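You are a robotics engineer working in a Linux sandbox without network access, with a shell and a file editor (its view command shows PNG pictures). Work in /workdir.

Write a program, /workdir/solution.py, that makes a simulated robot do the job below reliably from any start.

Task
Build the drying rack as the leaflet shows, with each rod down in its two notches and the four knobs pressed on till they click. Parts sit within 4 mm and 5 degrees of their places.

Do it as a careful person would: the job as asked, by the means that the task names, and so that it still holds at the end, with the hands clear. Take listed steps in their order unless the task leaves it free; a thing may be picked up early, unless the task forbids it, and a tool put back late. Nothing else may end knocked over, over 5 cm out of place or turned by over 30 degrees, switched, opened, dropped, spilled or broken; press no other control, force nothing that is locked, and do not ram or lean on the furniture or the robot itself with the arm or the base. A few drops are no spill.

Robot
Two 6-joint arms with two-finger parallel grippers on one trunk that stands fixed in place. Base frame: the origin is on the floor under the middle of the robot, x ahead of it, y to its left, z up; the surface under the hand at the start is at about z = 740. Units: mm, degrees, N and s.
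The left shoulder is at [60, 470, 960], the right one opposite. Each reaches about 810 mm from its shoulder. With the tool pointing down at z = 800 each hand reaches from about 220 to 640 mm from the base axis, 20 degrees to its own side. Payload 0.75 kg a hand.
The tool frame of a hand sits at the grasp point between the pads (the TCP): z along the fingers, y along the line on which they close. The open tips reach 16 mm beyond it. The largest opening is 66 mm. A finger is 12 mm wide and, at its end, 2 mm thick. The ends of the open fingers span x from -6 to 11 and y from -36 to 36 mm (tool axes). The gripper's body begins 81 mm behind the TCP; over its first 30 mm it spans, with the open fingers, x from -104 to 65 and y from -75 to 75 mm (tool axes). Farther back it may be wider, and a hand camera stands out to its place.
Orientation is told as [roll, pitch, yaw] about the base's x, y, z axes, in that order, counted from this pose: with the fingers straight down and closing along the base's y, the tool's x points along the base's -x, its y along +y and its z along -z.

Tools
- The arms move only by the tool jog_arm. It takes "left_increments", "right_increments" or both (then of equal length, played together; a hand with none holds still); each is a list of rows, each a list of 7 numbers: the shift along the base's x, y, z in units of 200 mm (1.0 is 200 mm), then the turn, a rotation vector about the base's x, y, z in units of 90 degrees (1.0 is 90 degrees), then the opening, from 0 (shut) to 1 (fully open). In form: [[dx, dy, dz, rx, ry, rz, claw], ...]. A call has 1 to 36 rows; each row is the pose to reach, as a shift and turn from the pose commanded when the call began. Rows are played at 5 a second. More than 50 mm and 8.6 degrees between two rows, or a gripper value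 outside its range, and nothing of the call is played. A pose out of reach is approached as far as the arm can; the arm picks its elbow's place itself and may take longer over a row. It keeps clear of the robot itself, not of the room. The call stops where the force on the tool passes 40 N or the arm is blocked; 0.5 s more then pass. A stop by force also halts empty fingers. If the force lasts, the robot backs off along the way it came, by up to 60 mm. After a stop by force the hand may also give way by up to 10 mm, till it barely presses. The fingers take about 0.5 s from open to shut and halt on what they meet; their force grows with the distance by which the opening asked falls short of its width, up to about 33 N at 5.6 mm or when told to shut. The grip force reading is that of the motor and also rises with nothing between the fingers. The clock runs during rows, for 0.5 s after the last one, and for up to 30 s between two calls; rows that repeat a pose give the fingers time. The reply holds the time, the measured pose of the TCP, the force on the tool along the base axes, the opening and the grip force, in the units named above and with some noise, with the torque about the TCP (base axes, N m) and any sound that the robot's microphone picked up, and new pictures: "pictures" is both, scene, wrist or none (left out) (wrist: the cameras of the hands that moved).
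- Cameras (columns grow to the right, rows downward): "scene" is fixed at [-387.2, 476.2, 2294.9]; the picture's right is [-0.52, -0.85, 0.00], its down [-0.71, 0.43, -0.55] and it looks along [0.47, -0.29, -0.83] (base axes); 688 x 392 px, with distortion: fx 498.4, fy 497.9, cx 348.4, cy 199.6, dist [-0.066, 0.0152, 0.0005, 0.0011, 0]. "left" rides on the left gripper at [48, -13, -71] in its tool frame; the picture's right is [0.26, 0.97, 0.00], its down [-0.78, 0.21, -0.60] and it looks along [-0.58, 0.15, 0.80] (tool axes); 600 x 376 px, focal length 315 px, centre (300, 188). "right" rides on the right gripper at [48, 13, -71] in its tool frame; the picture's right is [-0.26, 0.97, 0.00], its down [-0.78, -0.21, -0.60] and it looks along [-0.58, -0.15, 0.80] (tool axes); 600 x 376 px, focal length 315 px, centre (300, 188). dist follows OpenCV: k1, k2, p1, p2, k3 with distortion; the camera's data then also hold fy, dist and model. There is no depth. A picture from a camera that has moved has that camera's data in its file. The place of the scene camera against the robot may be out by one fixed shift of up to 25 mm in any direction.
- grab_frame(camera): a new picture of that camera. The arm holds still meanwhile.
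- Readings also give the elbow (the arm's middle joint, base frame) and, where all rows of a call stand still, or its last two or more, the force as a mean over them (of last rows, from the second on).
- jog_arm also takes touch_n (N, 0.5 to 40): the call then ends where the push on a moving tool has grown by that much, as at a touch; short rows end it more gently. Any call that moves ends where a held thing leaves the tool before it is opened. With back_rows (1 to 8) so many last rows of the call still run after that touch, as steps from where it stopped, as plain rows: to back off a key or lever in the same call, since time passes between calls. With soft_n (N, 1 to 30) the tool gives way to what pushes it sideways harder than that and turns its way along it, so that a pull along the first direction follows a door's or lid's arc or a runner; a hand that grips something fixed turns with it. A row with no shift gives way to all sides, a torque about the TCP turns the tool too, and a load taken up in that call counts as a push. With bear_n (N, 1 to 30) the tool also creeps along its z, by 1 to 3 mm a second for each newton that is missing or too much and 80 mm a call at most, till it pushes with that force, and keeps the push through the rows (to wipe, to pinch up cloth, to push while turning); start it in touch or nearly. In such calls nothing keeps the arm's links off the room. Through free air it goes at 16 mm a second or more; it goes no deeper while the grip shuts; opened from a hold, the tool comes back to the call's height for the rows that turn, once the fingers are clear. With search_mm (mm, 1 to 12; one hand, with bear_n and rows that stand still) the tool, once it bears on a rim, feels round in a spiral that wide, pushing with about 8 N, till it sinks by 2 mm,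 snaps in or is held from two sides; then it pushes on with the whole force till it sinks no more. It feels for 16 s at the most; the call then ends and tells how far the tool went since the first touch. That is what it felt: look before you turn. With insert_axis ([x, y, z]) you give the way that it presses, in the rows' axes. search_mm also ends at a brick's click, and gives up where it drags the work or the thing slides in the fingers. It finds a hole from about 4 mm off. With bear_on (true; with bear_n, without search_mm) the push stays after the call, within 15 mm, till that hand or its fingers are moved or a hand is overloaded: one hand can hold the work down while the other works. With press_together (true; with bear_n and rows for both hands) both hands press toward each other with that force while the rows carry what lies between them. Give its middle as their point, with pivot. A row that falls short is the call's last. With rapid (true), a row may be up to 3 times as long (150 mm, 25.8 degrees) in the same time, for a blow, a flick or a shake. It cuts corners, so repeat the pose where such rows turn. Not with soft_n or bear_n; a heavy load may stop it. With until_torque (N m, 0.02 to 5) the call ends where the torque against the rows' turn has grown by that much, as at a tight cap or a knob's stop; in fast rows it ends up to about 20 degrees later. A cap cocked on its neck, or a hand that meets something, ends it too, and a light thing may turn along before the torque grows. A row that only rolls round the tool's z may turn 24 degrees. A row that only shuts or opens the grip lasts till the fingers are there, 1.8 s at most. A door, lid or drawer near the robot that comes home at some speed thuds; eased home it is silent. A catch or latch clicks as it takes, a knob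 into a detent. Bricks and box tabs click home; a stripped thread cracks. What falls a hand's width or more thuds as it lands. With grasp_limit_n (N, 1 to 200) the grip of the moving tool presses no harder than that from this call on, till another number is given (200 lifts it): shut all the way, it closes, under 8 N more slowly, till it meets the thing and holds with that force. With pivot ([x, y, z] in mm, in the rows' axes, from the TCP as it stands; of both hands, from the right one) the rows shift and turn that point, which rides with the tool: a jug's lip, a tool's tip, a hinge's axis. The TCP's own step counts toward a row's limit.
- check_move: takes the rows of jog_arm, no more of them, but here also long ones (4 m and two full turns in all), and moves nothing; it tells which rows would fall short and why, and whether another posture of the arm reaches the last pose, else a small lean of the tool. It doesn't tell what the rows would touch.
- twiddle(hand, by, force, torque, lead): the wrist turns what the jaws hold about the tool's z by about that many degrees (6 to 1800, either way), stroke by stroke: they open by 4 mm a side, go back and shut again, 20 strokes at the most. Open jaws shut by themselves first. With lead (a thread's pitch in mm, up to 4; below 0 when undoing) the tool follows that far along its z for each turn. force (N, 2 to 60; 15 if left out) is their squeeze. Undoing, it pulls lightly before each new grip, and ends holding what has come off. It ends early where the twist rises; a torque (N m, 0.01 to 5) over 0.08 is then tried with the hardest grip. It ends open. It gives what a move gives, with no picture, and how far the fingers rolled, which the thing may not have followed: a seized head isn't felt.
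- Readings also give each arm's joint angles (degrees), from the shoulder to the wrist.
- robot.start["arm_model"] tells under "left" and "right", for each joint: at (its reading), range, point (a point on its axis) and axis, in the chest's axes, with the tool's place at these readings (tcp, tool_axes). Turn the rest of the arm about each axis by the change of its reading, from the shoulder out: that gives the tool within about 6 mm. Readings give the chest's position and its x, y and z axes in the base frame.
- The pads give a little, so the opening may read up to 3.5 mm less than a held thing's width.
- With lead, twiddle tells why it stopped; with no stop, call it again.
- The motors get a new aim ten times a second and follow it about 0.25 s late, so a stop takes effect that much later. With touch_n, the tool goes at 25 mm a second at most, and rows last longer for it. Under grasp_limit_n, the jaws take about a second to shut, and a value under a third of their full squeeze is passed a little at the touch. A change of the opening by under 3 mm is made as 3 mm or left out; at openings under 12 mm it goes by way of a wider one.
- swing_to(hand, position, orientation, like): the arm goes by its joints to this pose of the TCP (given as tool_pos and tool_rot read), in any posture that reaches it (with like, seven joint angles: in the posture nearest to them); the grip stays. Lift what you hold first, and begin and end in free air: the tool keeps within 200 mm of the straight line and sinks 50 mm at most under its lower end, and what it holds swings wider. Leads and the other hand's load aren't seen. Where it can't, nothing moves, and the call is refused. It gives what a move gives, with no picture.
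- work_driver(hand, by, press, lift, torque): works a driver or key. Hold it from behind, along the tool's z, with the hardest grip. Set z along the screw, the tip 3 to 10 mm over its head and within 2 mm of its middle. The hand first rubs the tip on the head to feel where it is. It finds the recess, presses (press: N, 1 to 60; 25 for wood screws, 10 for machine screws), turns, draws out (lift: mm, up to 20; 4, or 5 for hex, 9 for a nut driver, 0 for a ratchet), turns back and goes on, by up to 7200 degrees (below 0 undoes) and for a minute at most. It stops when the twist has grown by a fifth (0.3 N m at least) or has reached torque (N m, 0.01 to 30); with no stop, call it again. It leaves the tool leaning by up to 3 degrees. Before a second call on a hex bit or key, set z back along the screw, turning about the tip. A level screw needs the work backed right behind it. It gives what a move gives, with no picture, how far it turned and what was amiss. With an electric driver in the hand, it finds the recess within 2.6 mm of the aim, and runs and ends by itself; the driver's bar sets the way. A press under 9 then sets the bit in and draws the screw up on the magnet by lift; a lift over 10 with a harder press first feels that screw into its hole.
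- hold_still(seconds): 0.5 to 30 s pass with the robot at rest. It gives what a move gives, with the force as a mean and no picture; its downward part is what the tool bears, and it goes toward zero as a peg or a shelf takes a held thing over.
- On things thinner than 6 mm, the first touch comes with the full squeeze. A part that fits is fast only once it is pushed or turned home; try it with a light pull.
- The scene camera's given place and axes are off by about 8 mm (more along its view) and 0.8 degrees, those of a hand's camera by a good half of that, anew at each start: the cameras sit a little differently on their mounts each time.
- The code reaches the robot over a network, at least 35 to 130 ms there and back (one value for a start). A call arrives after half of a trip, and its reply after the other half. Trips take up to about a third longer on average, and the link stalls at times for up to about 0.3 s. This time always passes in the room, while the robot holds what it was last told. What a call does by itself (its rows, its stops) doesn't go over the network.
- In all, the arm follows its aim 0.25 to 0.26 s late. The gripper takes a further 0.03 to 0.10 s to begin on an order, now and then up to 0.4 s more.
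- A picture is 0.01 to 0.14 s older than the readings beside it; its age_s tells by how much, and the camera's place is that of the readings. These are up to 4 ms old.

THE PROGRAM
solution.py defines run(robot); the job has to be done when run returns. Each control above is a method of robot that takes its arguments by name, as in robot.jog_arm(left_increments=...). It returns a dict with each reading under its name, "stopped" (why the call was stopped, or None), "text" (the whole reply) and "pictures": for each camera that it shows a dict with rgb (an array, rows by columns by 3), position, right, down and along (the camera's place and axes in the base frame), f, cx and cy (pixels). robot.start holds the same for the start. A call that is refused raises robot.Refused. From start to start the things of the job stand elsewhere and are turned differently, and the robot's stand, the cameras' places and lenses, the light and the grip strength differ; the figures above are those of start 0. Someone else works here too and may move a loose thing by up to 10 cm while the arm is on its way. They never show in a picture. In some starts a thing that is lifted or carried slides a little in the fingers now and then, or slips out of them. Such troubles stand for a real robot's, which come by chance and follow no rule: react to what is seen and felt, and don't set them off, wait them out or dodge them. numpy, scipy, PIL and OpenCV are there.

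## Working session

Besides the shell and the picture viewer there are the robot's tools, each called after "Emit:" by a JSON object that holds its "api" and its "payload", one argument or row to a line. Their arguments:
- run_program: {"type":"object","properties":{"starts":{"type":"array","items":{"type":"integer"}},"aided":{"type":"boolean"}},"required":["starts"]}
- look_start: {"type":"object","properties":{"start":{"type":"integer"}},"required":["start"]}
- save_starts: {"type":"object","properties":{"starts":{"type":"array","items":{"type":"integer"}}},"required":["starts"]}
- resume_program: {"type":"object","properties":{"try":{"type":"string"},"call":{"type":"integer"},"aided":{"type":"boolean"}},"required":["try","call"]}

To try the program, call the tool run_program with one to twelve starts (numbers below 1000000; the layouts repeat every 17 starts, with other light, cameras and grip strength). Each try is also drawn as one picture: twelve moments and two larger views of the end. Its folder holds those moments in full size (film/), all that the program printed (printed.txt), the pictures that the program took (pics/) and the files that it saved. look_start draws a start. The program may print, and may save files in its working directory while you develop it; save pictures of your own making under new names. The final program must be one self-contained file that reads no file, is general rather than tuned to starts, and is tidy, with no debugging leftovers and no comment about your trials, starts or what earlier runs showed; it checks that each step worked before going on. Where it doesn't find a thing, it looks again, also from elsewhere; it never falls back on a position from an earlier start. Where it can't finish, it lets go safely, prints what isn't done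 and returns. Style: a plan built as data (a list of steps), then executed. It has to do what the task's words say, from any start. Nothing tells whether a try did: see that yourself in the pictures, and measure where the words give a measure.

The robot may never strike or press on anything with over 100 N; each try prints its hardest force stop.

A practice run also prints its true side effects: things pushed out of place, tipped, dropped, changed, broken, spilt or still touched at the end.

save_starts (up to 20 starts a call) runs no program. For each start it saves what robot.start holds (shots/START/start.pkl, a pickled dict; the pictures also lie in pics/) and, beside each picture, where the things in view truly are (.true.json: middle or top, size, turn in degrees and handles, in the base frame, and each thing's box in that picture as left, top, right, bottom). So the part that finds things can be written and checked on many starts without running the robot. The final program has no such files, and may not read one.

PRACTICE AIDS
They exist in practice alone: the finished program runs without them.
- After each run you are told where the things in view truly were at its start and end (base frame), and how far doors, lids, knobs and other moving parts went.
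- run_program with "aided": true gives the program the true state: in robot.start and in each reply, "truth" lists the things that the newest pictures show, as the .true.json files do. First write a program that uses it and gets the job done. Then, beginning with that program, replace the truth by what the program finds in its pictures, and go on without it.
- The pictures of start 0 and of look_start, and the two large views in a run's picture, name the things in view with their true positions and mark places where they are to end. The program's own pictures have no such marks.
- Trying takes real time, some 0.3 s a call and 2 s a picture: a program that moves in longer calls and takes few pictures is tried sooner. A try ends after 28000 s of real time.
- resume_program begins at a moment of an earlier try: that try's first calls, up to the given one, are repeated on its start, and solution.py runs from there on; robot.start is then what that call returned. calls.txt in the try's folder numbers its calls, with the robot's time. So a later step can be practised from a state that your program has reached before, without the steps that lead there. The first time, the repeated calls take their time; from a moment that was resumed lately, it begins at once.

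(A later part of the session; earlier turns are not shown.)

View /workdir/pics/ov.png

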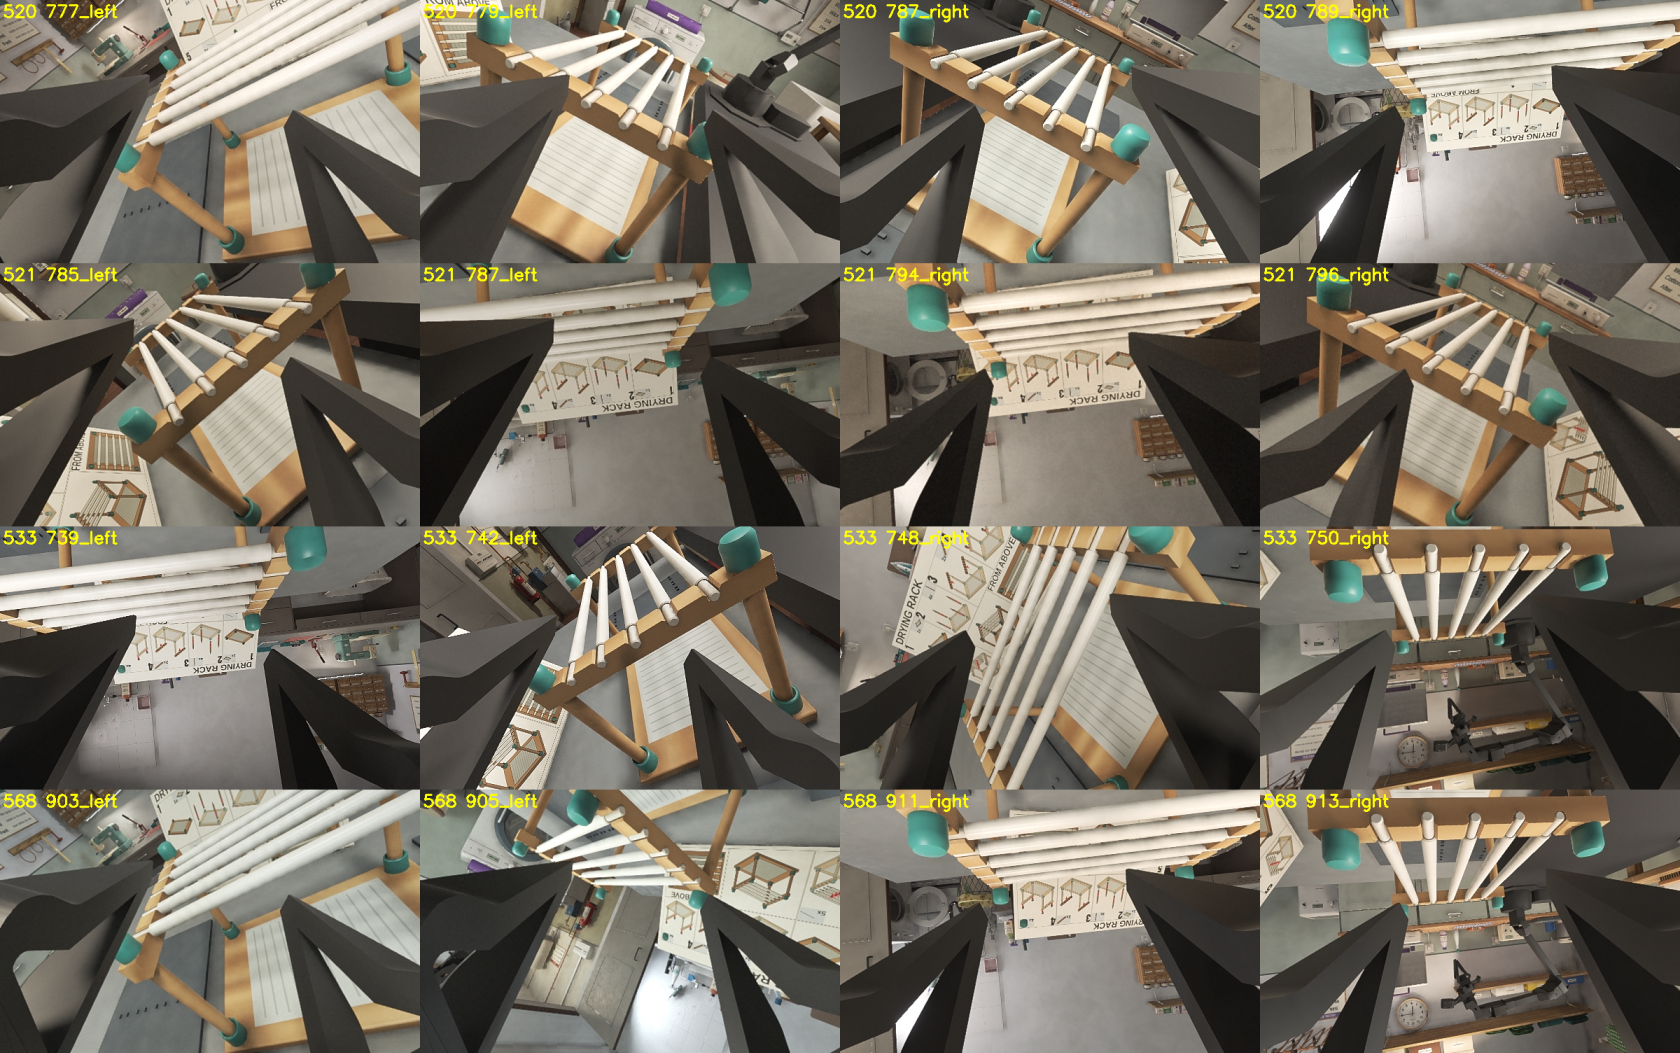

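Emit:
{"api": "run_program", "payload": {
  "starts": [600,601,602,603,604,605,606,607,608,609,610,611]
}}

```text
start 600: the program ran to its end; ended at 1353 s after 736 calls; force stops 0; side effects: none; picture: runs/031_start600/film.png
truly, at the start (base frame, mm): rack base middle [407.0, -97.0, 760.0], turned -90.0 degrees; rack post middle [305.0, 299.0, 756.0], turned -90.0 degrees; rack post middle [305.0, 249.0, 756.0], turned -90.0 degrees; rack post middle [305.0, 199.0, 756.0], turned -90.0 degrees; rack post middle [305.0, 149.0, 756.0], turned -90.0 degrees; notched rail middle [435.0, 225.0, 758.0], turned 0.0 degrees; notched rail middle [483.0, 225.0, 758.0], turned 0.0 degrees; drying rod middle [375.0, -288.0, 754.0], turned -90.0 degrees; drying rod middle [375.0, -332.0, 754.0], turned -90.0 degrees; drying rod middle [375.0, -376.0, 754.0], turned -90.0 degrees; drying rod middle [375.0, -420.0, 754.0], turned -90.0 degrees; drying rod middle [375.0, -464.0, 754.0], turned -90.0 degrees; post knob middle [580.0, 321.0, 750.0], turned -16.0 degrees; post knob middle [715.0, 206.0, 750.0], turned 123.0 degrees; post knob middle [605.0, 213.0, 750.0], turned 25.0 degrees; post knob middle [581.0, 215.0, 753.0], turned -108.0 degrees
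truly, at the end (base frame, mm): rack base middle [407.0, -97.0, 760.0], turned -90.0 degrees; rack post middle [317.0, -227.0, 853.0], turned -137.0 degrees; rack post middle [497.0, -226.0, 853.0], turned -174.0 degrees; rack post middle [496.0, 33.0, 853.0], turned -127.0 degrees; rack post middle [317.0, 33.0, 853.0], turned -152.0 degrees; notched rail middle [408.0, -227.0, 928.0], turned -90.0 degrees; notched rail middle [407.0, 33.0, 928.0], turned 90.0 degrees; drying rod middle [343.0, -96.0, 933.0], turned 0.0 degrees; drying rod middle [375.0, -97.0, 933.0], turned 0.0 degrees; drying rod middle [407.0, -97.0, 933.0], turned 0.0 degrees; drying rod middle [472.0, -96.0, 933.0], turned 0.0 degrees; drying rod middle [439.0, -96.0, 933.0], turned 0.0 degrees; post knob middle [497.0, -227.0, 949.0], turned 13.0 degrees; post knob middle [496.0, 34.0, 949.0], turned 60.0 degrees; post knob middle [317.0, -227.0, 949.0], turned -20.0 degrees; post knob middle [317.0, 33.0, 949.0], turned 90.0 degrees
The rack is built.

start 601: the program ran to its end; ended at 1476 s after 841 calls; force stops 0; side effects: none; picture: runs/031_start601/film.png
truly, at the start (base frame, mm): rack base middle [346.0, -36.0, 760.0], turned -90.0 degrees; rack post middle [305.0, 349.0, 756.0], turned -90.0 degrees; rack post middle [305.0, 299.0, 756.0], turned -90.0 degrees; rack post middle [305.0, 249.0, 756.0], turned -90.0 degrees; rack post middle [305.0, 199.0, 756.0], turned -90.0 degrees; notched rail middle [435.0, 275.0, 758.0], turned 0.0 degrees; notched rail middle [483.0, 275.0, 758.0], turned 0.0 degrees; drying rod middle [375.0, -238.0, 754.0], turned -90.0 degrees; drying rod middle [375.0, -282.0, 754.0], turned -90.0 degrees; drying rod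 middle [375.0, -326.0, 754.0], turned -90.0 degrees; drying rod middle [375.0, -370.0, 754.0], turned -90.0 degrees; drying rod middle [375.0, -414.0, 754.0], turned -90.0 degrees; post knob middle [536.0, 297.0, 758.0], turned -138.0 degrees; post knob middle [571.0, 210.0, 750.0], turned -177.0 degrees; post knob middle [624.0, 236.0, 750.0], turned -77.0 degrees; post knob middle [712.0, 258.0, 750.0], turned 173.0 degrees
truly, at the end (base frame, mm): rack base middle [346.0, -36.0, 760.0], turned -90.0 degrees; rack post middle [436.0, 94.0, 853.0], turned -124.0 degrees; rack post middle [437.0, -166.0, 853.0], turned 177.0 degrees; rack post middle [257.0, -167.0, 853.0], turned -114.0 degrees; rack post middle [256.0, 93.0, 853.0], turned -154.0 degrees; notched rail middle [346.0, 93.0, 928.0], turned 90.0 degrees; notched rail middle [347.0, -166.0, 928.0], turned 90.0 degrees; drying rod middle [282.0, -36.0, 933.0], turned 0.0 degrees; drying rod middle [314.0, -36.0, 933.0], turned 0.0 degrees; drying rod middle [346.0, -37.0, 933.0], turned 0.0 degrees; drying rod middle [410.0, -36.0, 933.0], turned 0.0 degrees; drying rod middle [379.0, -36.0, 933.0], turned 0.0 degrees; post knob middle [437.0, -166.0, 949.0], turned -120.0 degrees; post knob middle [257.0, -167.0, 949.0], turned 168.0 degrees; post knob middle [436.0, 94.0, 949.0], turned -92.0 degrees; post knob middle [256.0, 93.0, 949.0], turned 159.0 degrees
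Trying again to fit the rail at 1: the rail is not where it was
The rack is built.

start 602: the program ran to its end; ended at 1340 s after 743 calls; force stops 0; side effects: none; picture: runs/031_start602/film.png
truly, at the start (base frame, mm): rack base middle [370.0, -89.0, 760.0], turned -89.0 degrees; rack post middle [305.0, 299.0, 756.0], turned -90.0 degrees; rack post middle [305.0, 249.0, 756.0], turned -90.0 degrees; rack post middle [305.0, 199.0, 756.0], turned -90.0 degrees; rack post middle [305.0, 149.0, 756.0], turned -90.0 degrees; notched rail middle [435.0, 225.0, 758.0], turned 0.0 degrees; notched rail middle [483.0, 225.0, 758.0], turned 0.0 degrees; drying rod middle [375.0, -288.0, 754.0], turned -90.0 degrees; drying rod middle [375.0, -332.0, 754.0], turned -90.0 degrees; drying rod middle [375.0, -376.0, 754.0], turned -90.0 degrees; drying rod middle [375.0, -420.0, 754.0], turned -90.0 degrees; drying rod middle [375.0, -464.0, 754.0], turned -90.0 degrees; post knob middle [619.0, 327.0, 750.0], turned 65.0 degrees; post knob middle [608.0, 243.0, 750.0], turned 109.0 degrees; post knob middle [566.0, 249.0, 750.0], turned 6.0 degrees; post knob middle [535.0, 315.0, 758.0], turned -154.0 degrees
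truly, at the end (base frame, mm): rack base middle [370.0, -89.0, 760.0], turned -89.0 degrees; rack post middle [463.0, -217.0, 853.0], turned 175.0 degrees; rack post middle [283.0, -222.0, 853.0], turned 172.0 degrees; rack post middle [457.0, 43.0, 853.0], turned -126.0 degrees; rack post middle [277.0, 38.0, 853.0], turned -140.0 degrees; notched rail middle [373.0, -219.0, 928.0], turned 91.0 degrees; notched rail middle [366.0, 41.0, 928.0], turned 91.0 degrees; drying rod middle [306.0, -91.0, 933.0], turned 2.0 degrees; drying rod middle [338.0, -90.0, 933.0], turned 2.0 degrees; drying rod middle [370.0, -90.0, 933.0], turned 2.0 degrees; drying rod middle [402.0, -89.0, 933.0], turned 2.0 degrees; drying rod middle [434.0, -89.0, 933.0], turned 2.0 degrees; post knob middle [457.0, 43.0, 949.0], turned 65.0 degrees; post knob middle [277.0, 38.0, 949.0], turned 79.0 degrees; post knob middle [283.0, -222.0, 949.0], turned -42.0 degrees; post knob middle [463.0, -216.0, 949.0], turned -124.0 degrees
Trying again to inspect the rack: swing_to was refused: it found no way there; nothing moved
Trying again to inspect the rack: swing_to was refused: it found no way there; nothing moved
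Trying again to inspect the rack: swing_to was refused: it found no way there; nothing moved
Trying again to inspect the rack: swing_to was refused: it found no way there; nothing moved
Trying again to inspect the rack: swing_to was refused: it found no way there; nothing moved
Trying again to inspect the rack: swing_to was refused: it found no way there; nothing moved
Trying again to inspect the rack: swing_to was refused: it found no way there; nothing moved
Trying again to inspect the rack: swing_to was refused: it found no way there; nothing moved
While letting go: swing_to was refused: it found no way there; nothing moved
While letting go: swing_to was refused: it found no way there; nothing moved
While letting go: swing_to was refused: it found no way there; nothing moved
Not done: inspect the rack

start 603: the program ran to its end; ended at 1335 s after 740 calls; force stops 0; side effects: none; picture: runs/031_start603/film.png
truly, at the start (base frame, mm): rack base middle [394.0, 14.0, 760.0], turned -90.0 degrees; rack post middle [305.0, 399.0, 756.0], turned -90.0 degrees; rack post middle [305.0, 349.0, 756.0], turned -90.0 degrees; rack post middle [305.0, 299.0, 756.0], turned -90.0 degrees; rack post middle [305.0, 249.0, 756.0], turned -90.0 degrees; notched rail middle [435.0, 325.0, 758.0], turned 0.0 degrees; notched rail middle [483.0, 325.0, 758.0], turned 0.0 degrees; drying rod middle [375.0, -188.0, 754.0], turned -90.0 degrees; drying rod middle [375.0, -232.0, 754.0], turned -90.0 degrees; drying rod middle [375.0, -276.0, 754.0], turned -90.0 degrees; drying rod middle [375.0, -320.0, 754.0], turned -90.0 degrees; drying rod middle [375.0, -364.0, 754.0], turned -90.0 degrees; post knob middle [584.0, 392.0, 750.0], turned -159.0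 degrees; post knob middle [569.0, 344.0, 752.0], turned 163.0 degrees; post knob middle [530.0, 300.0, 758.0], turned -90.0 degrees; post knob middle [607.0, 280.0, 750.0], turned 147.0 degrees
truly, at the end (base frame, mm): rack base middle [394.0, 14.0, 760.0], turned -90.0 degrees; rack post middle [483.0, 145.0, 853.0], turned -112.0 degrees; rack post middle [303.0, 143.0, 853.0], turned -135.0 degrees; rack post middle [485.0, -115.0, 853.0], turned -155.0 degrees; rack post middle [305.0, -117.0, 853.0], turned -158.0 degrees; notched rail middle [395.0, -117.0, 928.0], turned 90.0 degrees; notched rail middle [393.0, 144.0, 928.0], turned 90.0 degrees; drying rod middle [330.0, 14.0, 933.0], turned -179.0 degrees; drying rod middle [362.0, 13.0, 933.0], turned 0.0 degrees; drying rod middle [394.0, 13.0, 933.0], turned 0.0 degrees; drying rod middle [426.0, 14.0, 933.0], turned 0.0 degrees; drying rod middle [458.0, 13.0, 933.0], turned 0.0 degrees; post knob middle [483.0, 145.0, 949.0], turned -175.0 degrees; post knob middle [485.0, -115.0, 949.0], turned -35.0 degrees; post knob middle [303.0, 143.0, 949.0], turned 101.0 degrees; post board middle [375.0, 322.0, 746.0], turned -90.0 degrees
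The rack is built.

start 604: the program ran to its end; ended at 1455 s after 797 calls; force stops 0; side effects: none; picture: runs/031_start604/film.png
truly, at the start (base frame, mm): rack base middle [398.0, 15.0, 760.0], turned -92.0 degrees; rack post middle [305.0, 399.0, 756.0], turned -90.0 degrees; rack post middle [305.0, 349.0, 756.0], turned -90.0 degrees; rack post middle [305.0, 299.0, 756.0], turned -90.0 degrees; rack post middle [305.0, 249.0, 756.0], turned -90.0 degrees; notched rail middle [435.0, 325.0, 758.0], turned 0.0 degrees; notched rail middle [483.0, 325.0, 758.0], turned 0.0 degrees; drying rod middle [375.0, -188.0, 754.0], turned -90.0 degrees; drying rod middle [375.0, -232.0, 754.0], turned -90.0 degrees; drying rod middle [375.0, -276.0, 754.0], turned -90.0 degrees; drying rod middle [375.0, -320.0, 754.0], turned -90.0 degrees; drying rod middle [375.0, -364.0, 754.0], turned -90.0 degrees; post knob middle [623.0, 339.0, 750.0], turned 47.0 degrees; post knob middle [592.0, 284.0, 750.0], turned -29.0 degrees; post knob middle [570.0, 340.0, 750.0], turned -127.0 degrees; post knob middle [708.0, 376.0, 750.0], turned 116.0 degrees
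truly, at the end (base frame, mm): rack base middle [398.0, 15.0, 760.0], turned -92.0 degrees; rack post middle [313.0, 148.0, 853.0], turned -138.0 degrees; rack post middle [483.0, -118.0, 853.0], turned -154.0 degrees; rack post middle [304.0, -111.0, 853.0], turned -155.0 degrees; rack post middle [493.0, 142.0, 853.0], turned -111.0 degrees; notched rail middle [393.0, -115.0, 928.0], turned -92.0 degrees; notched rail middle [403.0, 146.0, 928.0], turned 88.0 degrees; drying rod middle [334.0, 19.0, 933.0], turned 178.0 degrees; drying rod middle [367.0, 17.0, 933.0], turned -2.0 degrees; drying rod middle [399.0, 16.0, 933.0], turned -2.0 degrees; drying rod middle [430.0, 15.0, 933.0], turned -2.0 degrees; drying rod middle [462.0, 13.0, 933.0], turned -2.0 degrees; post knob middle [493.0, 142.0, 949.0], turned 20.0 degrees; post knob middle [304.0, -112.0, 949.0], turned -27.0 degrees; post knob middle [483.0, -118.0, 949.0], turned -111.0 degrees; post knob middle [313.0, 148.0, 949.0], turned 88.0 degrees
The rack is built.

start 605: the program ran to its end; ended at 1883 s after 1046 calls; force stops 0; side effects: none; picture: runs/031_start605/film.png
truly, at the start (base frame, mm): rack base middle [343.0, -45.0, 760.0], turned -90.0 degrees; rack post middle [305.0, 349.0, 756.0], turned -90.0 degrees; rack post middle [305.0, 299.0, 756.0], turned -90.0 degrees; rack post middle [305.0, 249.0, 756.0], turned -90.0 degrees; rack post middle [305.0, 199.0, 756.0], turned -90.0 degrees; notched rail middle [435.0, 275.0, 758.0], turned 0.0 degrees; notched rail middle [483.0, 275.0, 758.0], turned 0.0 degrees; drying rod middle [375.0, -238.0, 754.0], turned -90.0 degrees; drying rod middle [375.0, -282.0, 754.0], turned -90.0 degrees;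 drying rod middle [375.0, -326.0, 754.0], turned -90.0 degrees; drying rod middle [375.0, -370.0, 754.0], turned -90.0 degrees; drying rod middle [375.0, -414.0, 754.0], turned -90.0 degrees; post knob middle [660.0, 264.0, 750.0], turned -134.0 degrees; post knob middle [590.0, 213.0, 750.0], turned 166.0 degrees; post knob middle [640.0, 355.0, 750.0], turned -35.0 degrees; post knob middle [530.0, 200.0, 758.0], turned -90.0 degrees
truly, at the end (base frame, mm): rack base middle [343.0, -45.0, 760.0], turned -90.0 degrees; rack post middle [434.0, 85.0, 853.0], turned -126.0 degrees; rack post middle [432.0, -175.0, 853.0], turned -170.0 degrees; rack post middle [252.0, -174.0, 853.0], turned -110.0 degrees; rack post middle [254.0, 86.0, 853.0], turned -153.0 degrees; notched rail middle [344.0, 86.0, 928.0], turned 90.0 degrees; notched rail middle [342.0, -175.0, 928.0], turned 89.0 degrees; drying rod middle [279.0, -43.0, 933.0], turned 180.0 degrees; drying rod middle [343.0, -43.0, 933.0], turned 0.0 degrees; drying rod middle [376.0, -43.0, 933.0], turned 0.0 degrees; drying rod middle [407.0, -43.0, 933.0], turned -1.0 degrees; drying rod middle [311.0, -44.0, 933.0], turned 0.0 degrees; post knob middle [254.0, 86.0, 949.0], turned -163.0 degrees; post knob middle [253.0, -174.0, 949.0], turned 141.0 degrees; post knob middle [434.0, 85.0, 949.0], turned -65.0 degrees; post knob middle [432.0, -176.0, 949.0], turned -57.0 degrees
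Trying again to fit the rail at -1: the left arm was stopped: stopped in row 8 (left hand): the held thing left the tool; the commanded pose is now the measured one
Trying again to fit the rod at 64.0: the rod does not go in
The rack is built.

start 606: the program ran to its end; ended at 1423 s after 798 calls; force stops 0; side effects: none; picture: runs/031_start606/film.png
truly, at the start (base frame, mm): rack base middle [377.0, 18.0, 760.0], turned -90.0 degrees; rack post middle [305.0, 399.0, 756.0], turned -90.0 degrees; rack post middle [305.0, 349.0, 756.0], turned -90.0 degrees; rack post middle [305.0, 299.0, 756.0], turned -90.0 degrees; rack post middle [305.0, 249.0, 756.0], turned -90.0 degrees; notched rail middle [435.0, 325.0, 758.0], turned 0.0 degrees; notched rail middle [483.0, 325.0, 758.0], turned 0.0 degrees; drying rod middle [375.0, -188.0, 754.0], turned -90.0 degrees; drying rod middle [375.0, -232.0, 754.0], turned -90.0 degrees; drying rod middle [375.0, -276.0, 754.0], turned -90.0 degrees; drying rod middle [375.0, -320.0, 754.0], turned -90.0 degrees; drying rod middle [375.0, -364.0, 754.0], turned -90.0 degrees; post knob middle [562.0, 435.0, 751.0], turned -102.0 degrees; post knob middle [530.0, 350.0, 758.0], turned -90.0 degrees; post knob middle [580.0, 373.0, 750.0], turned -64.0 degrees; post knob middle [665.0, 268.0, 750.0], turned 119.0 degrees
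truly, at the end (base frame, mm): rack base middle [377.0, 18.0, 760.0], turned -90.0 degrees; rack post middle [286.0, 147.0, 853.0], turned -153.0 degrees; rack post middle [287.0, -113.0, 853.0], turned -157.0 degrees; rack post middle [467.0, -112.0, 853.0], turned -156.0 degrees; rack post middle [466.0, 148.0, 853.0], turned -124.0 degrees; notched rail middle [378.0, -113.0, 928.0], turned -90.0 degrees; notched rail middle [377.0, 147.0, 928.0], turned 90.0 degrees; drying rod middle [314.0, 16.0, 933.0], turned -180.0 degrees; drying rod middle [346.0, 17.0, 933.0], turned 0.0 degrees; drying rod middle [377.0, 17.0, 933.0], turned 0.0 degrees; drying rod middle [410.0, 17.0, 933.0], turned 0.0 degrees; drying rod middle [441.0, 18.0, 933.0], turned 0.0 degrees; post knob middle [467.0, -112.0, 949.0], turned -93.0 degrees; post knob middle [287.0, -113.0, 949.0], turned -120.0 degrees; post knob middle [466.0, 148.0, 949.0], turned -95.0 degrees; post knob middle [286.0, 147.0, 949.0], turned 90.0 degrees
The rack is built.

start 607: the program ran to its end; ended at 1411 s after 753 calls; force stops 0; side effects: none; picture: runs/031_start607/film.png
truly, at the start (base frame, mm): rack base middle [394.0, 12.0, 760.0], turned -91.0 degrees; rack post middle [305.0, 399.0, 756.0], turned -90.0 degrees; rack post middle [305.0, 349.0, 756.0], turned -90.0 degrees; rack post middle [305.0, 299.0, 756.0], turned -90.0 degrees; rack post middle [305.0, 249.0, 756.0], turned -90.0 degrees; notched rail middle [435.0, 325.0, 758.0], turned 0.0 degrees; notched rail middle [483.0, 325.0, 758.0], turned 0.0 degrees; drying rod middle [375.0, -188.0, 754.0], turned -90.0 degrees; drying rod middle [375.0, -232.0, 754.0], turned -90.0 degrees; drying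 rod middle [375.0, -276.0, 754.0], turned -90.0 degrees; drying rod middle [375.0, -320.0, 754.0], turned -90.0 degrees; drying rod middle [375.0, -364.0, 754.0], turned -90.0 degrees; post knob middle [702.0, 343.0, 750.0], turned -6.0 degrees; post knob middle [533.0, 422.0, 758.0], turned -87.0 degrees; post knob middle [545.0, 173.0, 750.0], turned 18.0 degrees; post knob middle [611.0, 372.0, 750.0], turned -18.0 degrees
truly, at the end (base frame, mm): rack base middle [394.0, 12.0, 760.0], turned -91.0 degrees; rack post middle [307.0, 144.0, 853.0], turned -140.0 degrees; rack post middle [482.0, -120.0, 853.0], turned -158.0 degrees; rack post middle [302.0, -117.0, 853.0], turned -155.0 degrees; rack post middle [487.0, 140.0, 853.0], turned -111.0 degrees; notched rail middle [391.0, -119.0, 928.0], turned 89.0 degrees; notched rail middle [396.0, 142.0, 928.0], turned 89.0 degrees; drying rod middle [329.0, 12.0, 933.0], turned 179.0 degrees; drying rod middle [362.0, 13.0, 933.0], turned -1.0 degrees; drying rod middle [394.0, 13.0, 933.0], turned -1.0 degrees; drying rod middle [426.0, 10.0, 933.0], turned -1.0 degrees; drying rod middle [458.0, 11.0, 933.0], turned -1.0 degrees; post knob middle [307.0, 144.0, 949.0], turned -51.0 degrees; post knob middle [482.0, -120.0, 949.0], turned -86.0 degrees; post knob middle [487.0, 140.0, 949.0], turned 64.0 degrees; post knob middle [302.0, -117.0, 949.0], turned -18.0 degrees
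The rack is built.

start 608: the program ran to its end; ended at 1519 s after 874 calls; force stops 0; side effects: none; picture: runs/031_start608/film.png
truly, at the start (base frame, mm): rack base middle [396.0, -135.0, 760.0], turned -89.0 degrees; rack post middle [305.0, 249.0, 756.0], turned -90.0 degrees; rack post middle [305.0, 199.0, 756.0], turned -90.0 degrees; rack post middle [305.0, 149.0, 756.0], turned -90.0 degrees; rack post middle [305.0, 99.0, 756.0], turned -90.0 degrees; notched rail middle [435.0, 175.0, 758.0], turned 0.0 degrees; notched rail middle [483.0, 175.0, 758.0], turned 0.0 degrees; drying rod middle [370.0, -340.0, 754.0], turned -89.0 degrees; drying rod middle [371.0, -384.0, 754.0], turned -89.0 degrees; drying rod middle [371.0, -428.0, 754.0], turned -89.0 degrees; drying rod middle [372.0, -472.0, 754.0], turned -89.0 degrees; drying rod middle [372.0, -516.0, 754.0], turned -89.0 degrees; post knob middle [616.0, 167.0, 750.0], turned -48.0 degrees; post knob middle [559.0, 251.0, 751.0], turned 88.0 degrees; post knob middle [563.0, 110.0, 751.0], turned -92.0 degrees; post knob middle [676.0, 253.0, 750.0], turned 150.0 degrees
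truly, at the end (base frame, mm): rack base middle [396.0, -135.0, 760.0], turned -89.0 degrees; rack post middle [488.0, -263.0, 853.0], turned 174.0 degrees; rack post middle [308.0, -267.0, 853.0], turned -129.0 degrees; rack post middle [483.0, -3.0, 853.0], turned -126.0 degrees; rack post middle [304.0, -6.0, 853.0], turned -157.0 degrees; notched rail middle [399.0, -266.0, 928.0], turned 91.0 degrees; notched rail middle [394.0, -5.0, 928.0], turned 91.0 degrees; drying rod middle [333.0, -135.0, 933.0], turned 1.0 degrees; drying rod middle [461.0, -135.0, 933.0], turned 1.0 degrees; drying rod middle [429.0, -136.0, 933.0], turned 1.0 degrees; drying rod middle [397.0, -137.0, 933.0], turned 1.0 degrees; drying rod middle [365.0, -137.0, 933.0], turned 1.0 degrees; post knob middle [483.0, -3.0, 949.0], turned -33.0 degrees; post knob middle [488.0, -263.0, 949.0], turned -34.0 degrees; post knob middle [308.0, -267.0, 949.0], turned -109.0 degrees; post knob middle [304.0, -5.0, 949.0], turned 103.0 degrees
The rack is built.

start 609: the program ran to its end; ended at 1352 s after 751 calls; force stops 0; side effects: none; picture: runs/031_start609/film.png
truly, at the start (base frame, mm): rack base middle [405.0, -80.0, 760.0], turned -90.0 degrees; rack post middle [305.0, 299.0, 756.0], turned -90.0 degrees; rack post middle [305.0, 249.0, 756.0], turned -90.0 degrees; rack post middle [305.0, 199.0, 756.0], turned -90.0 degrees; rack post middle [305.0, 149.0, 756.0], turned -90.0 degrees; notched rail middle [435.0, 225.0, 758.0], turned 0.0 degrees; notched rail middle [483.0, 225.0, 758.0], turned 0.0 degrees; drying rod middle [375.0, -288.0, 754.0], turned -90.0 degrees; drying rod middle [375.0, -332.0, 754.0], turned -90.0 degrees;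 drying rod middle [375.0, -376.0, 754.0], turned -90.0 degrees; drying rod middle [375.0, -420.0, 754.0], turned -90.0 degrees; drying rod middle [375.0, -464.0, 754.0], turned -90.0 degrees; post knob middle [649.0, 310.0, 750.0], turned 86.0 degrees; post knob middle [566.0, 214.0, 750.0], turned 23.0 degrees; post knob middle [588.0, 323.0, 750.0], turned 169.0 degrees; post knob middle [530.0, 150.0, 758.0], turned -90.0 degrees
truly, at the end (base frame, mm): rack base middle [405.0, -80.0, 760.0], turned -90.0 degrees; rack post middle [315.0, -210.0, 853.0], turned -142.0 degrees; rack post middle [495.0, -210.0, 853.0], turned -173.0 degrees; rack post middle [495.0, 50.0, 853.0], turned -127.0 degrees; rack post middle [315.0, 50.0, 853.0], turned -140.0 degrees; notched rail middle [406.0, -210.0, 928.0], turned -90.0 degrees; notched rail middle [405.0, 50.0, 928.0], turned 90.0 degrees; drying rod middle [341.0, -80.0, 933.0], turned 0.0 degrees; drying rod middle [373.0, -79.0, 933.0], turned 0.0 degrees; drying rod middle [405.0, -79.0, 933.0], turned 0.0 degrees; drying rod middle [438.0, -79.0, 933.0], turned 0.0 degrees; drying rod middle [470.0, -79.0, 933.0], turned 0.0 degrees; post knob middle [495.0, -210.0, 949.0], turned 131.0 degrees; post knob middle [495.0, 50.0, 949.0], turned -37.0 degrees; post knob middle [315.0, -210.0, 949.0], turned 170.0 degrees; post knob middle [315.0, 50.0, 949.0], turned -121.0 degrees
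The rack is built.

start 610: the program ran to its end; ended at 1427 s after 786 calls; force stops 0; side effects: none; picture: runs/031_start610/film.png
truly, at the start (base frame, mm): rack base middle [444.0, -84.0, 760.0], turned -91.0 degrees; rack post middle [355.0, 299.0, 756.0], turned -90.0 degrees; rack post middle [355.0, 249.0, 756.0], turned -90.0 degrees; rack post middle [355.0, 199.0, 756.0], turned -90.0 degrees; rack post middle [355.0, 149.0, 756.0], turned -90.0 degrees; notched rail middle [485.0, 225.0, 758.0], turned 0.0 degrees; notched rail middle [533.0, 225.0, 758.0], turned 0.0 degrees; drying rod middle [425.0, -288.0, 754.0], turned -90.0 degrees; drying rod middle [425.0, -332.0, 754.0], turned -90.0 degrees; drying rod middle [425.0, -376.0, 754.0], turned -90.0 degrees; drying rod middle [425.0, -420.0, 754.0], turned -90.0 degrees; drying rod middle [425.0, -464.0, 754.0], turned -90.0 degrees; post knob middle [731.0, 270.0, 750.0], turned 135.0 degrees; post knob middle [750.0, 323.0, 750.0], turned 9.0 degrees; post knob middle [635.0, 248.0, 750.0], turned -137.0 degrees; post knob middle [590.0, 194.0, 758.0], turned -76.0 degrees
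truly, at the end (base frame, mm): rack base middle [444.0, -84.0, 760.0], turned -91.0 degrees; rack post middle [532.0, -216.0, 853.0], turned -173.0 degrees; rack post middle [352.0, -213.0, 853.0], turned 176.0 degrees; rack post middle [535.0, 45.0, 853.0], turned -127.0 degrees; rack post middle [355.0, 47.0, 853.0], turned -142.0 degrees; notched rail middle [442.0, -215.0, 928.0], turned 89.0 degrees; notched rail middle [445.0, 45.0, 928.0], turned 89.0 degrees; drying rod middle [379.0, -85.0, 933.0], turned 179.0 degrees; drying rod middle [411.0, -85.0, 933.0], turned -1.0 degrees; drying rod middle [444.0, -85.0, 933.0], turned -1.0 degrees; drying rod middle [476.0, -85.0, 933.0], turned -1.0 degrees; drying rod middle [508.0, -85.0, 933.0], turned -1.0 degrees; post knob middle [535.0, 45.0, 949.0], turned 106.0 degrees; post knob middle [355.0, 47.0, 949.0], turned -51.0 degrees; post knob middle [352.0, -213.0, 949.0], turned -136.0 degrees; post knob middle [532.0, -216.0, 949.0], turned -16.0 degrees
The rack is built.

start 611: the program ran to its end; ended at 1463 s after 821 calls; force stops 0; side effects: none; picture: runs/031_start611/film.png
truly, at the start (base frame, mm): rack base middle [405.0, 20.0, 760.0], turned -90.0 degrees; rack post middle [305.0, 399.0, 756.0], turned -90.0 degrees; rack post middle [305.0, 349.0, 756.0], turned -90.0 degrees; rack post middle [305.0, 299.0, 756.0], turned -90.0 degrees; rack post middle [305.0, 249.0, 756.0], turned -90.0 degrees; notched rail middle [435.0, 325.0, 758.0], turned 0.0 degrees; notched rail middle [483.0, 325.0, 758.0], turned 0.0 degrees; drying rod middle [375.0, -188.0, 754.0], turned -90.0 degrees; drying rod middle [375.0, -232.0, 754.0], turned -90.0 degrees; drying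 rod middle [375.0, -276.0, 754.0], turned -90.0 degrees; drying rod middle [375.0, -320.0, 754.0], turned -90.0 degrees; drying rod middle [375.0, -364.0, 754.0], turned -90.0 degrees; post knob middle [579.0, 438.0, 750.0], turned -46.0 degrees; post knob middle [677.0, 252.0, 750.0], turned 57.0 degrees; post knob middle [603.0, 303.0, 750.0], turned 144.0 degrees; post knob middle [578.0, 260.0, 750.0], turned -94.0 degrees
truly, at the end (base frame, mm): rack base middle [459.0, -3.0, 760.0], turned -89.0 degrees; rack post middle [546.0, 130.0, 853.0], turned -111.0 degrees; rack post middle [366.0, 125.0, 853.0], turned -122.0 degrees; rack post middle [552.0, -131.0, 853.0], turned -171.0 degrees; rack post middle [372.0, -135.0, 853.0], turned -171.0 degrees; notched rail middle [463.0, -133.0, 928.0], turned 91.0 degrees; notched rail middle [456.0, 128.0, 928.0], turned 91.0 degrees; drying rod middle [395.0, -3.0, 933.0], turned 1.0 degrees; drying rod middle [427.0, -3.0, 933.0], turned 2.0 degrees; drying rod middle [459.0, -3.0, 933.0], turned 2.0 degrees; drying rod middle [491.0, -2.0, 933.0], turned 2.0 degrees; drying rod middle [523.0, -2.0, 933.0], turned 1.0 degrees; post knob middle [552.0, -131.0, 949.0], turned -45.0 degrees; post knob middle [366.0, 125.0, 949.0], turned 22.0 degrees; post knob middle [546.0, 130.0, 949.0], turned 98.0 degrees; post knob middle [372.0, -135.0, 949.0], turned -123.0 degrees
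Trying again to get bearings: the base is not where it was
The rack is built.
```

```bash
cd /workdir && tail -n 24 runs/031_start602/calls.txt | cut -c1-200; ls runs/031_start602/pics | sort -n | tail -n 8; cat src/s3.py; sed -n '/def get_clear/,/^    def [a-z_]*(/p' src/s8.py
```

```text
709 1284.5 s jog_arm
710 1284.6 s grab_frame
711 1286.5 s jog_arm
712 1288.7 s jog_arm
713 1288.8 s grab_frame
714 1289.0 s grab_frame
715 1290.2 s jog_arm
716 1291.0 s swing_to
717 1291.9 s jog_arm
718 1292.7 s swing_to
719 1300.6 s jog_arm
720 1304.4 s jog_arm
721 1309.5 s jog_arm
722 1309.6 s grab_frame
723 1316.4 s jog_arm
724 1316.5 s grab_frame
725 1319.9 s jog_arm
726 1320.0 s grab_frame
727 1328.0 s jog_arm
728 1329.4 s jog_arm
729 1330.8 s jog_arm
730 1335.3 s jog_arm
731 1335.4 s grab_frame
732 1339.2 s jog_arm
763_left.json
763_left.png
765_left.json
765_left.png
768_left.json
768_left.png
773_right.json
773_right.png
from s2 import *


# ---------------------------------------------------------------- the arms' geometry

SHOULDER = {hand: np.array([60.0, 470.0 * SIDE[hand], 960.0]) for hand in HANDS}
UPPER_ARM, FOREARM, WRIST_TO_TOOL = np.array([59.55, 0.0, 300.0]), 300.0, 199.8
JOINT_AXES = (Z, Y, Y, Z, Y, Z)
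JOINT_RANGE = np.array([[-168, -100, 6, -168, -98, -168], [168, 68.7, 172, 168, 112, 168]], float)
READ_JOINTS = [0, 1, 3, 4, 5, 6]
TOOL_DOWN = np.diag([-1.0, 1.0, -1.0])
FULL_GAP, TIP = 66.0, 16.0

# Balls (x, y, z, radius) that enclose a finger, beyond its pad, and the rest of the gripper.
FINGER_BALLS = np.array([
    (0, 1.3, 14.5, 1.5), (7, 1.3, 14.5, 1.5), (-1.5, 2.5, 10, 2.5), (7, 2.5, 10, 2.5),
    (-2, 4, 4, 4), (7, 4, 4, 4), (-3.5, 6.3, -4, 5.5), (7.5, 6.3, -4, 5.5),
    (-5.5, 9, -14, 7.5), (7.5, 9, -14, 7.5), (-9, 12.5, -27, 10), (9, 12.5, -27, 10),
    (-15, 16, -44, 15), (13, 16, -44, 15), (-12, 17, -62, 18), (10, 17, -62, 18)], float)
GRIPPER_BALLS = np.array([
    (0, -60, -86, 25), (0, 60, -86, 25), (0, -32, -86, 26), (0, 32, -86, 26), (0, 0, -95, 37),
    (52, -10, -78, 19), (52, 10, -78, 19), (-7, 0, -125, 35), (-58, 0, -128, 30),
    (-86, 0, -124, 32), (0, 0, -165, 42), (0, 0, -200, 45)], float)


def links(hand, joints):
    """The frames of the six joints and of the tool, for one posture or a stack of them."""
    joints = np.asarray(joints, float)
    frame = pose(SHOULDER[hand])
    frames = []
    for k, offset in enumerate((0 * Z, 0 * Z, UPPER_ARM, 0 * Z, FOREARM * Z, 0 * Z)):
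        rotation = turns(joints[..., k].reshape(-1, 1) * JOINT_AXES[k])
        frame = frame @ pose(offset, rotation.reshape(joints.shape[:-1] + (3, 3)))
        frames.append(frame)
    return frames + [frame @ pose(WRIST_TO_TOOL * Z)]


def tool_at(hand, joints):
    return links(hand, joints)[-1]


def jacobian(hand, joints):
    """The tool's step for a degree of each joint."""
    *frames, tool = links(hand, joints)
    axes = np.array([frame[:3, :3] @ axis for frame, axis in zip(frames, JOINT_AXES)])
    return np.vstack([np.radians(np.cross(axes, origin(tool) - origin(np.array(frames)))).T, axes.T])


def gravity(hand, joints):
    """The torque of the arm's weight on each joint, in N m."""
    *frames, tool = links(hand, joints)
    at = origin(np.array(frames))
    axes = np.array([frame[:3, :3] @ axis for frame, axis in zip(frames, JOINT_AXES)])
    weights = ((2, (at[1] + at[2]) / 2, 7.85), (3, (at[2] + at[4]) / 2, 7.36),
               (6, place(tool, (-12, 0, -125)), 7.85))
    return sum((np.arange(6) < carried_by) * (axes * np.cross(centre - at, -Z)).sum(1) * weight / 1000
               for carried_by, centre, weight in weights)


def load(hand, joints, push):
    """The torque on each joint while the tool pushes down this hard."""
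    return gravity(hand, joints) + (push and push * np.degrees(jacobian(hand, joints)[2]) / 1000)


def postures(hand, tools):
    """Both wrist postures for a stack of tool frames, as [2, n, 6]; NaN if out of reach."""
    wrist = origin(tools) - WRIST_TO_TOOL * tools[:, :3, 2] - SHOULDER[hand]
    reach, upper = np.linalg.norm(wrist, axis=1), norm(UPPER_ARM)
    reach = np.where((reach < upper + FOREARM - 0.5) & (reach > 50), reach, np.nan)
    crook = np.arctan2(UPPER_ARM[0], UPPER_ARM[2])
    waist = np.arctan2(wrist[:, 1], wrist[:, 0])
    shoulder = (np.arctan2(np.hypot(wrist[:, 0], wrist[:, 1]), wrist[:, 2]) - crook
                - np.arccos((upper ** 2 + reach ** 2 - FOREARM ** 2) / (2 * upper * reach)))
    elbow = np.arccos((reach ** 2 - upper ** 2 - FOREARM ** 2) / (2 * upper * FOREARM)) + crook
    forearm = (turns(np.outer(np.degrees(waist), Z))
               @ turns(np.outer(np.degrees(np.nan_to_num(shoulder + elbow)), Y)))
    rest = forearm.transpose(0, 2, 1) @ tools[:, :3, :3]
    return np.degrees([np.column_stack([
        waist, shoulder, elbow, np.arctan2(sign * rest[:, 1, 2], sign * rest[:, 0, 2]),
        sign * np.arccos(np.clip(rest[:, 2, 2], -1, 1)),
        np.arctan2(sign * rest[:, 2, 1], -sign * rest[:, 2, 0])]) for sign in (1, -1)])


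def nearest_posture(hand, tool, like):
    both = postures(hand, tool[None])[:, 0]
    if np.isnan(both).any():
        raise Mishap(f"a pose is out of the {hand} arm's reach")
    both += 360 * np.round((like - both) / 360)
    return both[np.abs(both - like).sum(1).argmin()]


def awkwardness(joints):
    """Grows toward a stretched arm, a straight wrist or a joint's end; infinite beyond."""
    room = np.minimum(joints - JOINT_RANGE[0], JOINT_RANGE[1] - joints).min(-1)
    elbow, wrist = joints[..., 2], np.abs(joints[..., 4])
    cost = ((np.maximum(62 - elbow, 0) / 16) ** 2 + (np.maximum(32 - wrist, 0) / 10) ** 2
            + (np.maximum(15 - room, 0) / 10) ** 2
            + (joints[..., 3] / 130) ** 2 + (joints[..., 5] / 200) ** 2)
    return np.where((room > 0) & (elbow > 27) & (wrist > 9), cost, np.inf)


def gripper_balls(gap):
    finger = FINGER_BALLS + [0, gap / 2, 0, 0]
    return np.vstack([finger, finger * [1, -1, 1, 1], GRIPPER_BALLS])


def part_balls(shape, frame):
    """Balls that enclose a part at this frame."""
    radius = shape.radius * (1.1 if shape.round and shape is not KNOB else 1.4)
    half = max(shape.length / 2 - shape.radius, 0)
    centres = np.outer(np.linspace(-half, half, int(1.5 * half / radius) + 1), shape.axis)
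    return np.column_stack([place(frame, centres), np.full(len(centres), radius)])


def arm_balls(hand, joints, carried):
    """Centres [n, k, 3] and radii of the carried balls, then the forearm's and upper arm's."""
    _, upper, elbow, _, _, _, tool = links(hand, np.atleast_2d(joints))
    groups = ((tool, carried[:, :3]), (elbow, np.outer(np.arange(0, 251, 50), Z)),
              (upper, np.outer(np.arange(60, 301, 60), Z)))
    centres = [points @ frame[:, :3, :3].transpose(0, 2, 1) + origin(frame)[:, None]
               for frame, points in groups]
    return np.concatenate(centres, axis=1), np.r_[carried[:, 3], 55, [48] * 5, [45] * 5]
    def get_clear(self, hand):
        """Frees a hand after a mishap: it opens if it is empty, and draws back from what is near."""
        world, driver, planner = self.world, self.driver, self.planner
        arm, part = world.arms[hand], world.held(hand)
        if driver.aim[hand] is None and abs(arm.joints[4]) > 5:
            driver.swing(hand, arm.joints)
        if not part and driver.claw[hand] == 0:
            driver.set_gap(hand, min(arm.gap + GRIP_ROOM, FULL_GAP))
        tool, scene = driver.tool(hand), Scene(planner.obstacles(hand))
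        ways = np.array([tool, shifted(tool, Z * RISE) if part else backed(tool, BACK_OFF)])
        joints = [nearest_posture(hand, way, arm.posture()) for way in ways]
        here, there = clearance(hand, joints, planner.carried(hand), scene)
        if (part or here < 15) and there > min(here, 15) - 1:
            driver.slide(hand, ways[1], 5.0)
```

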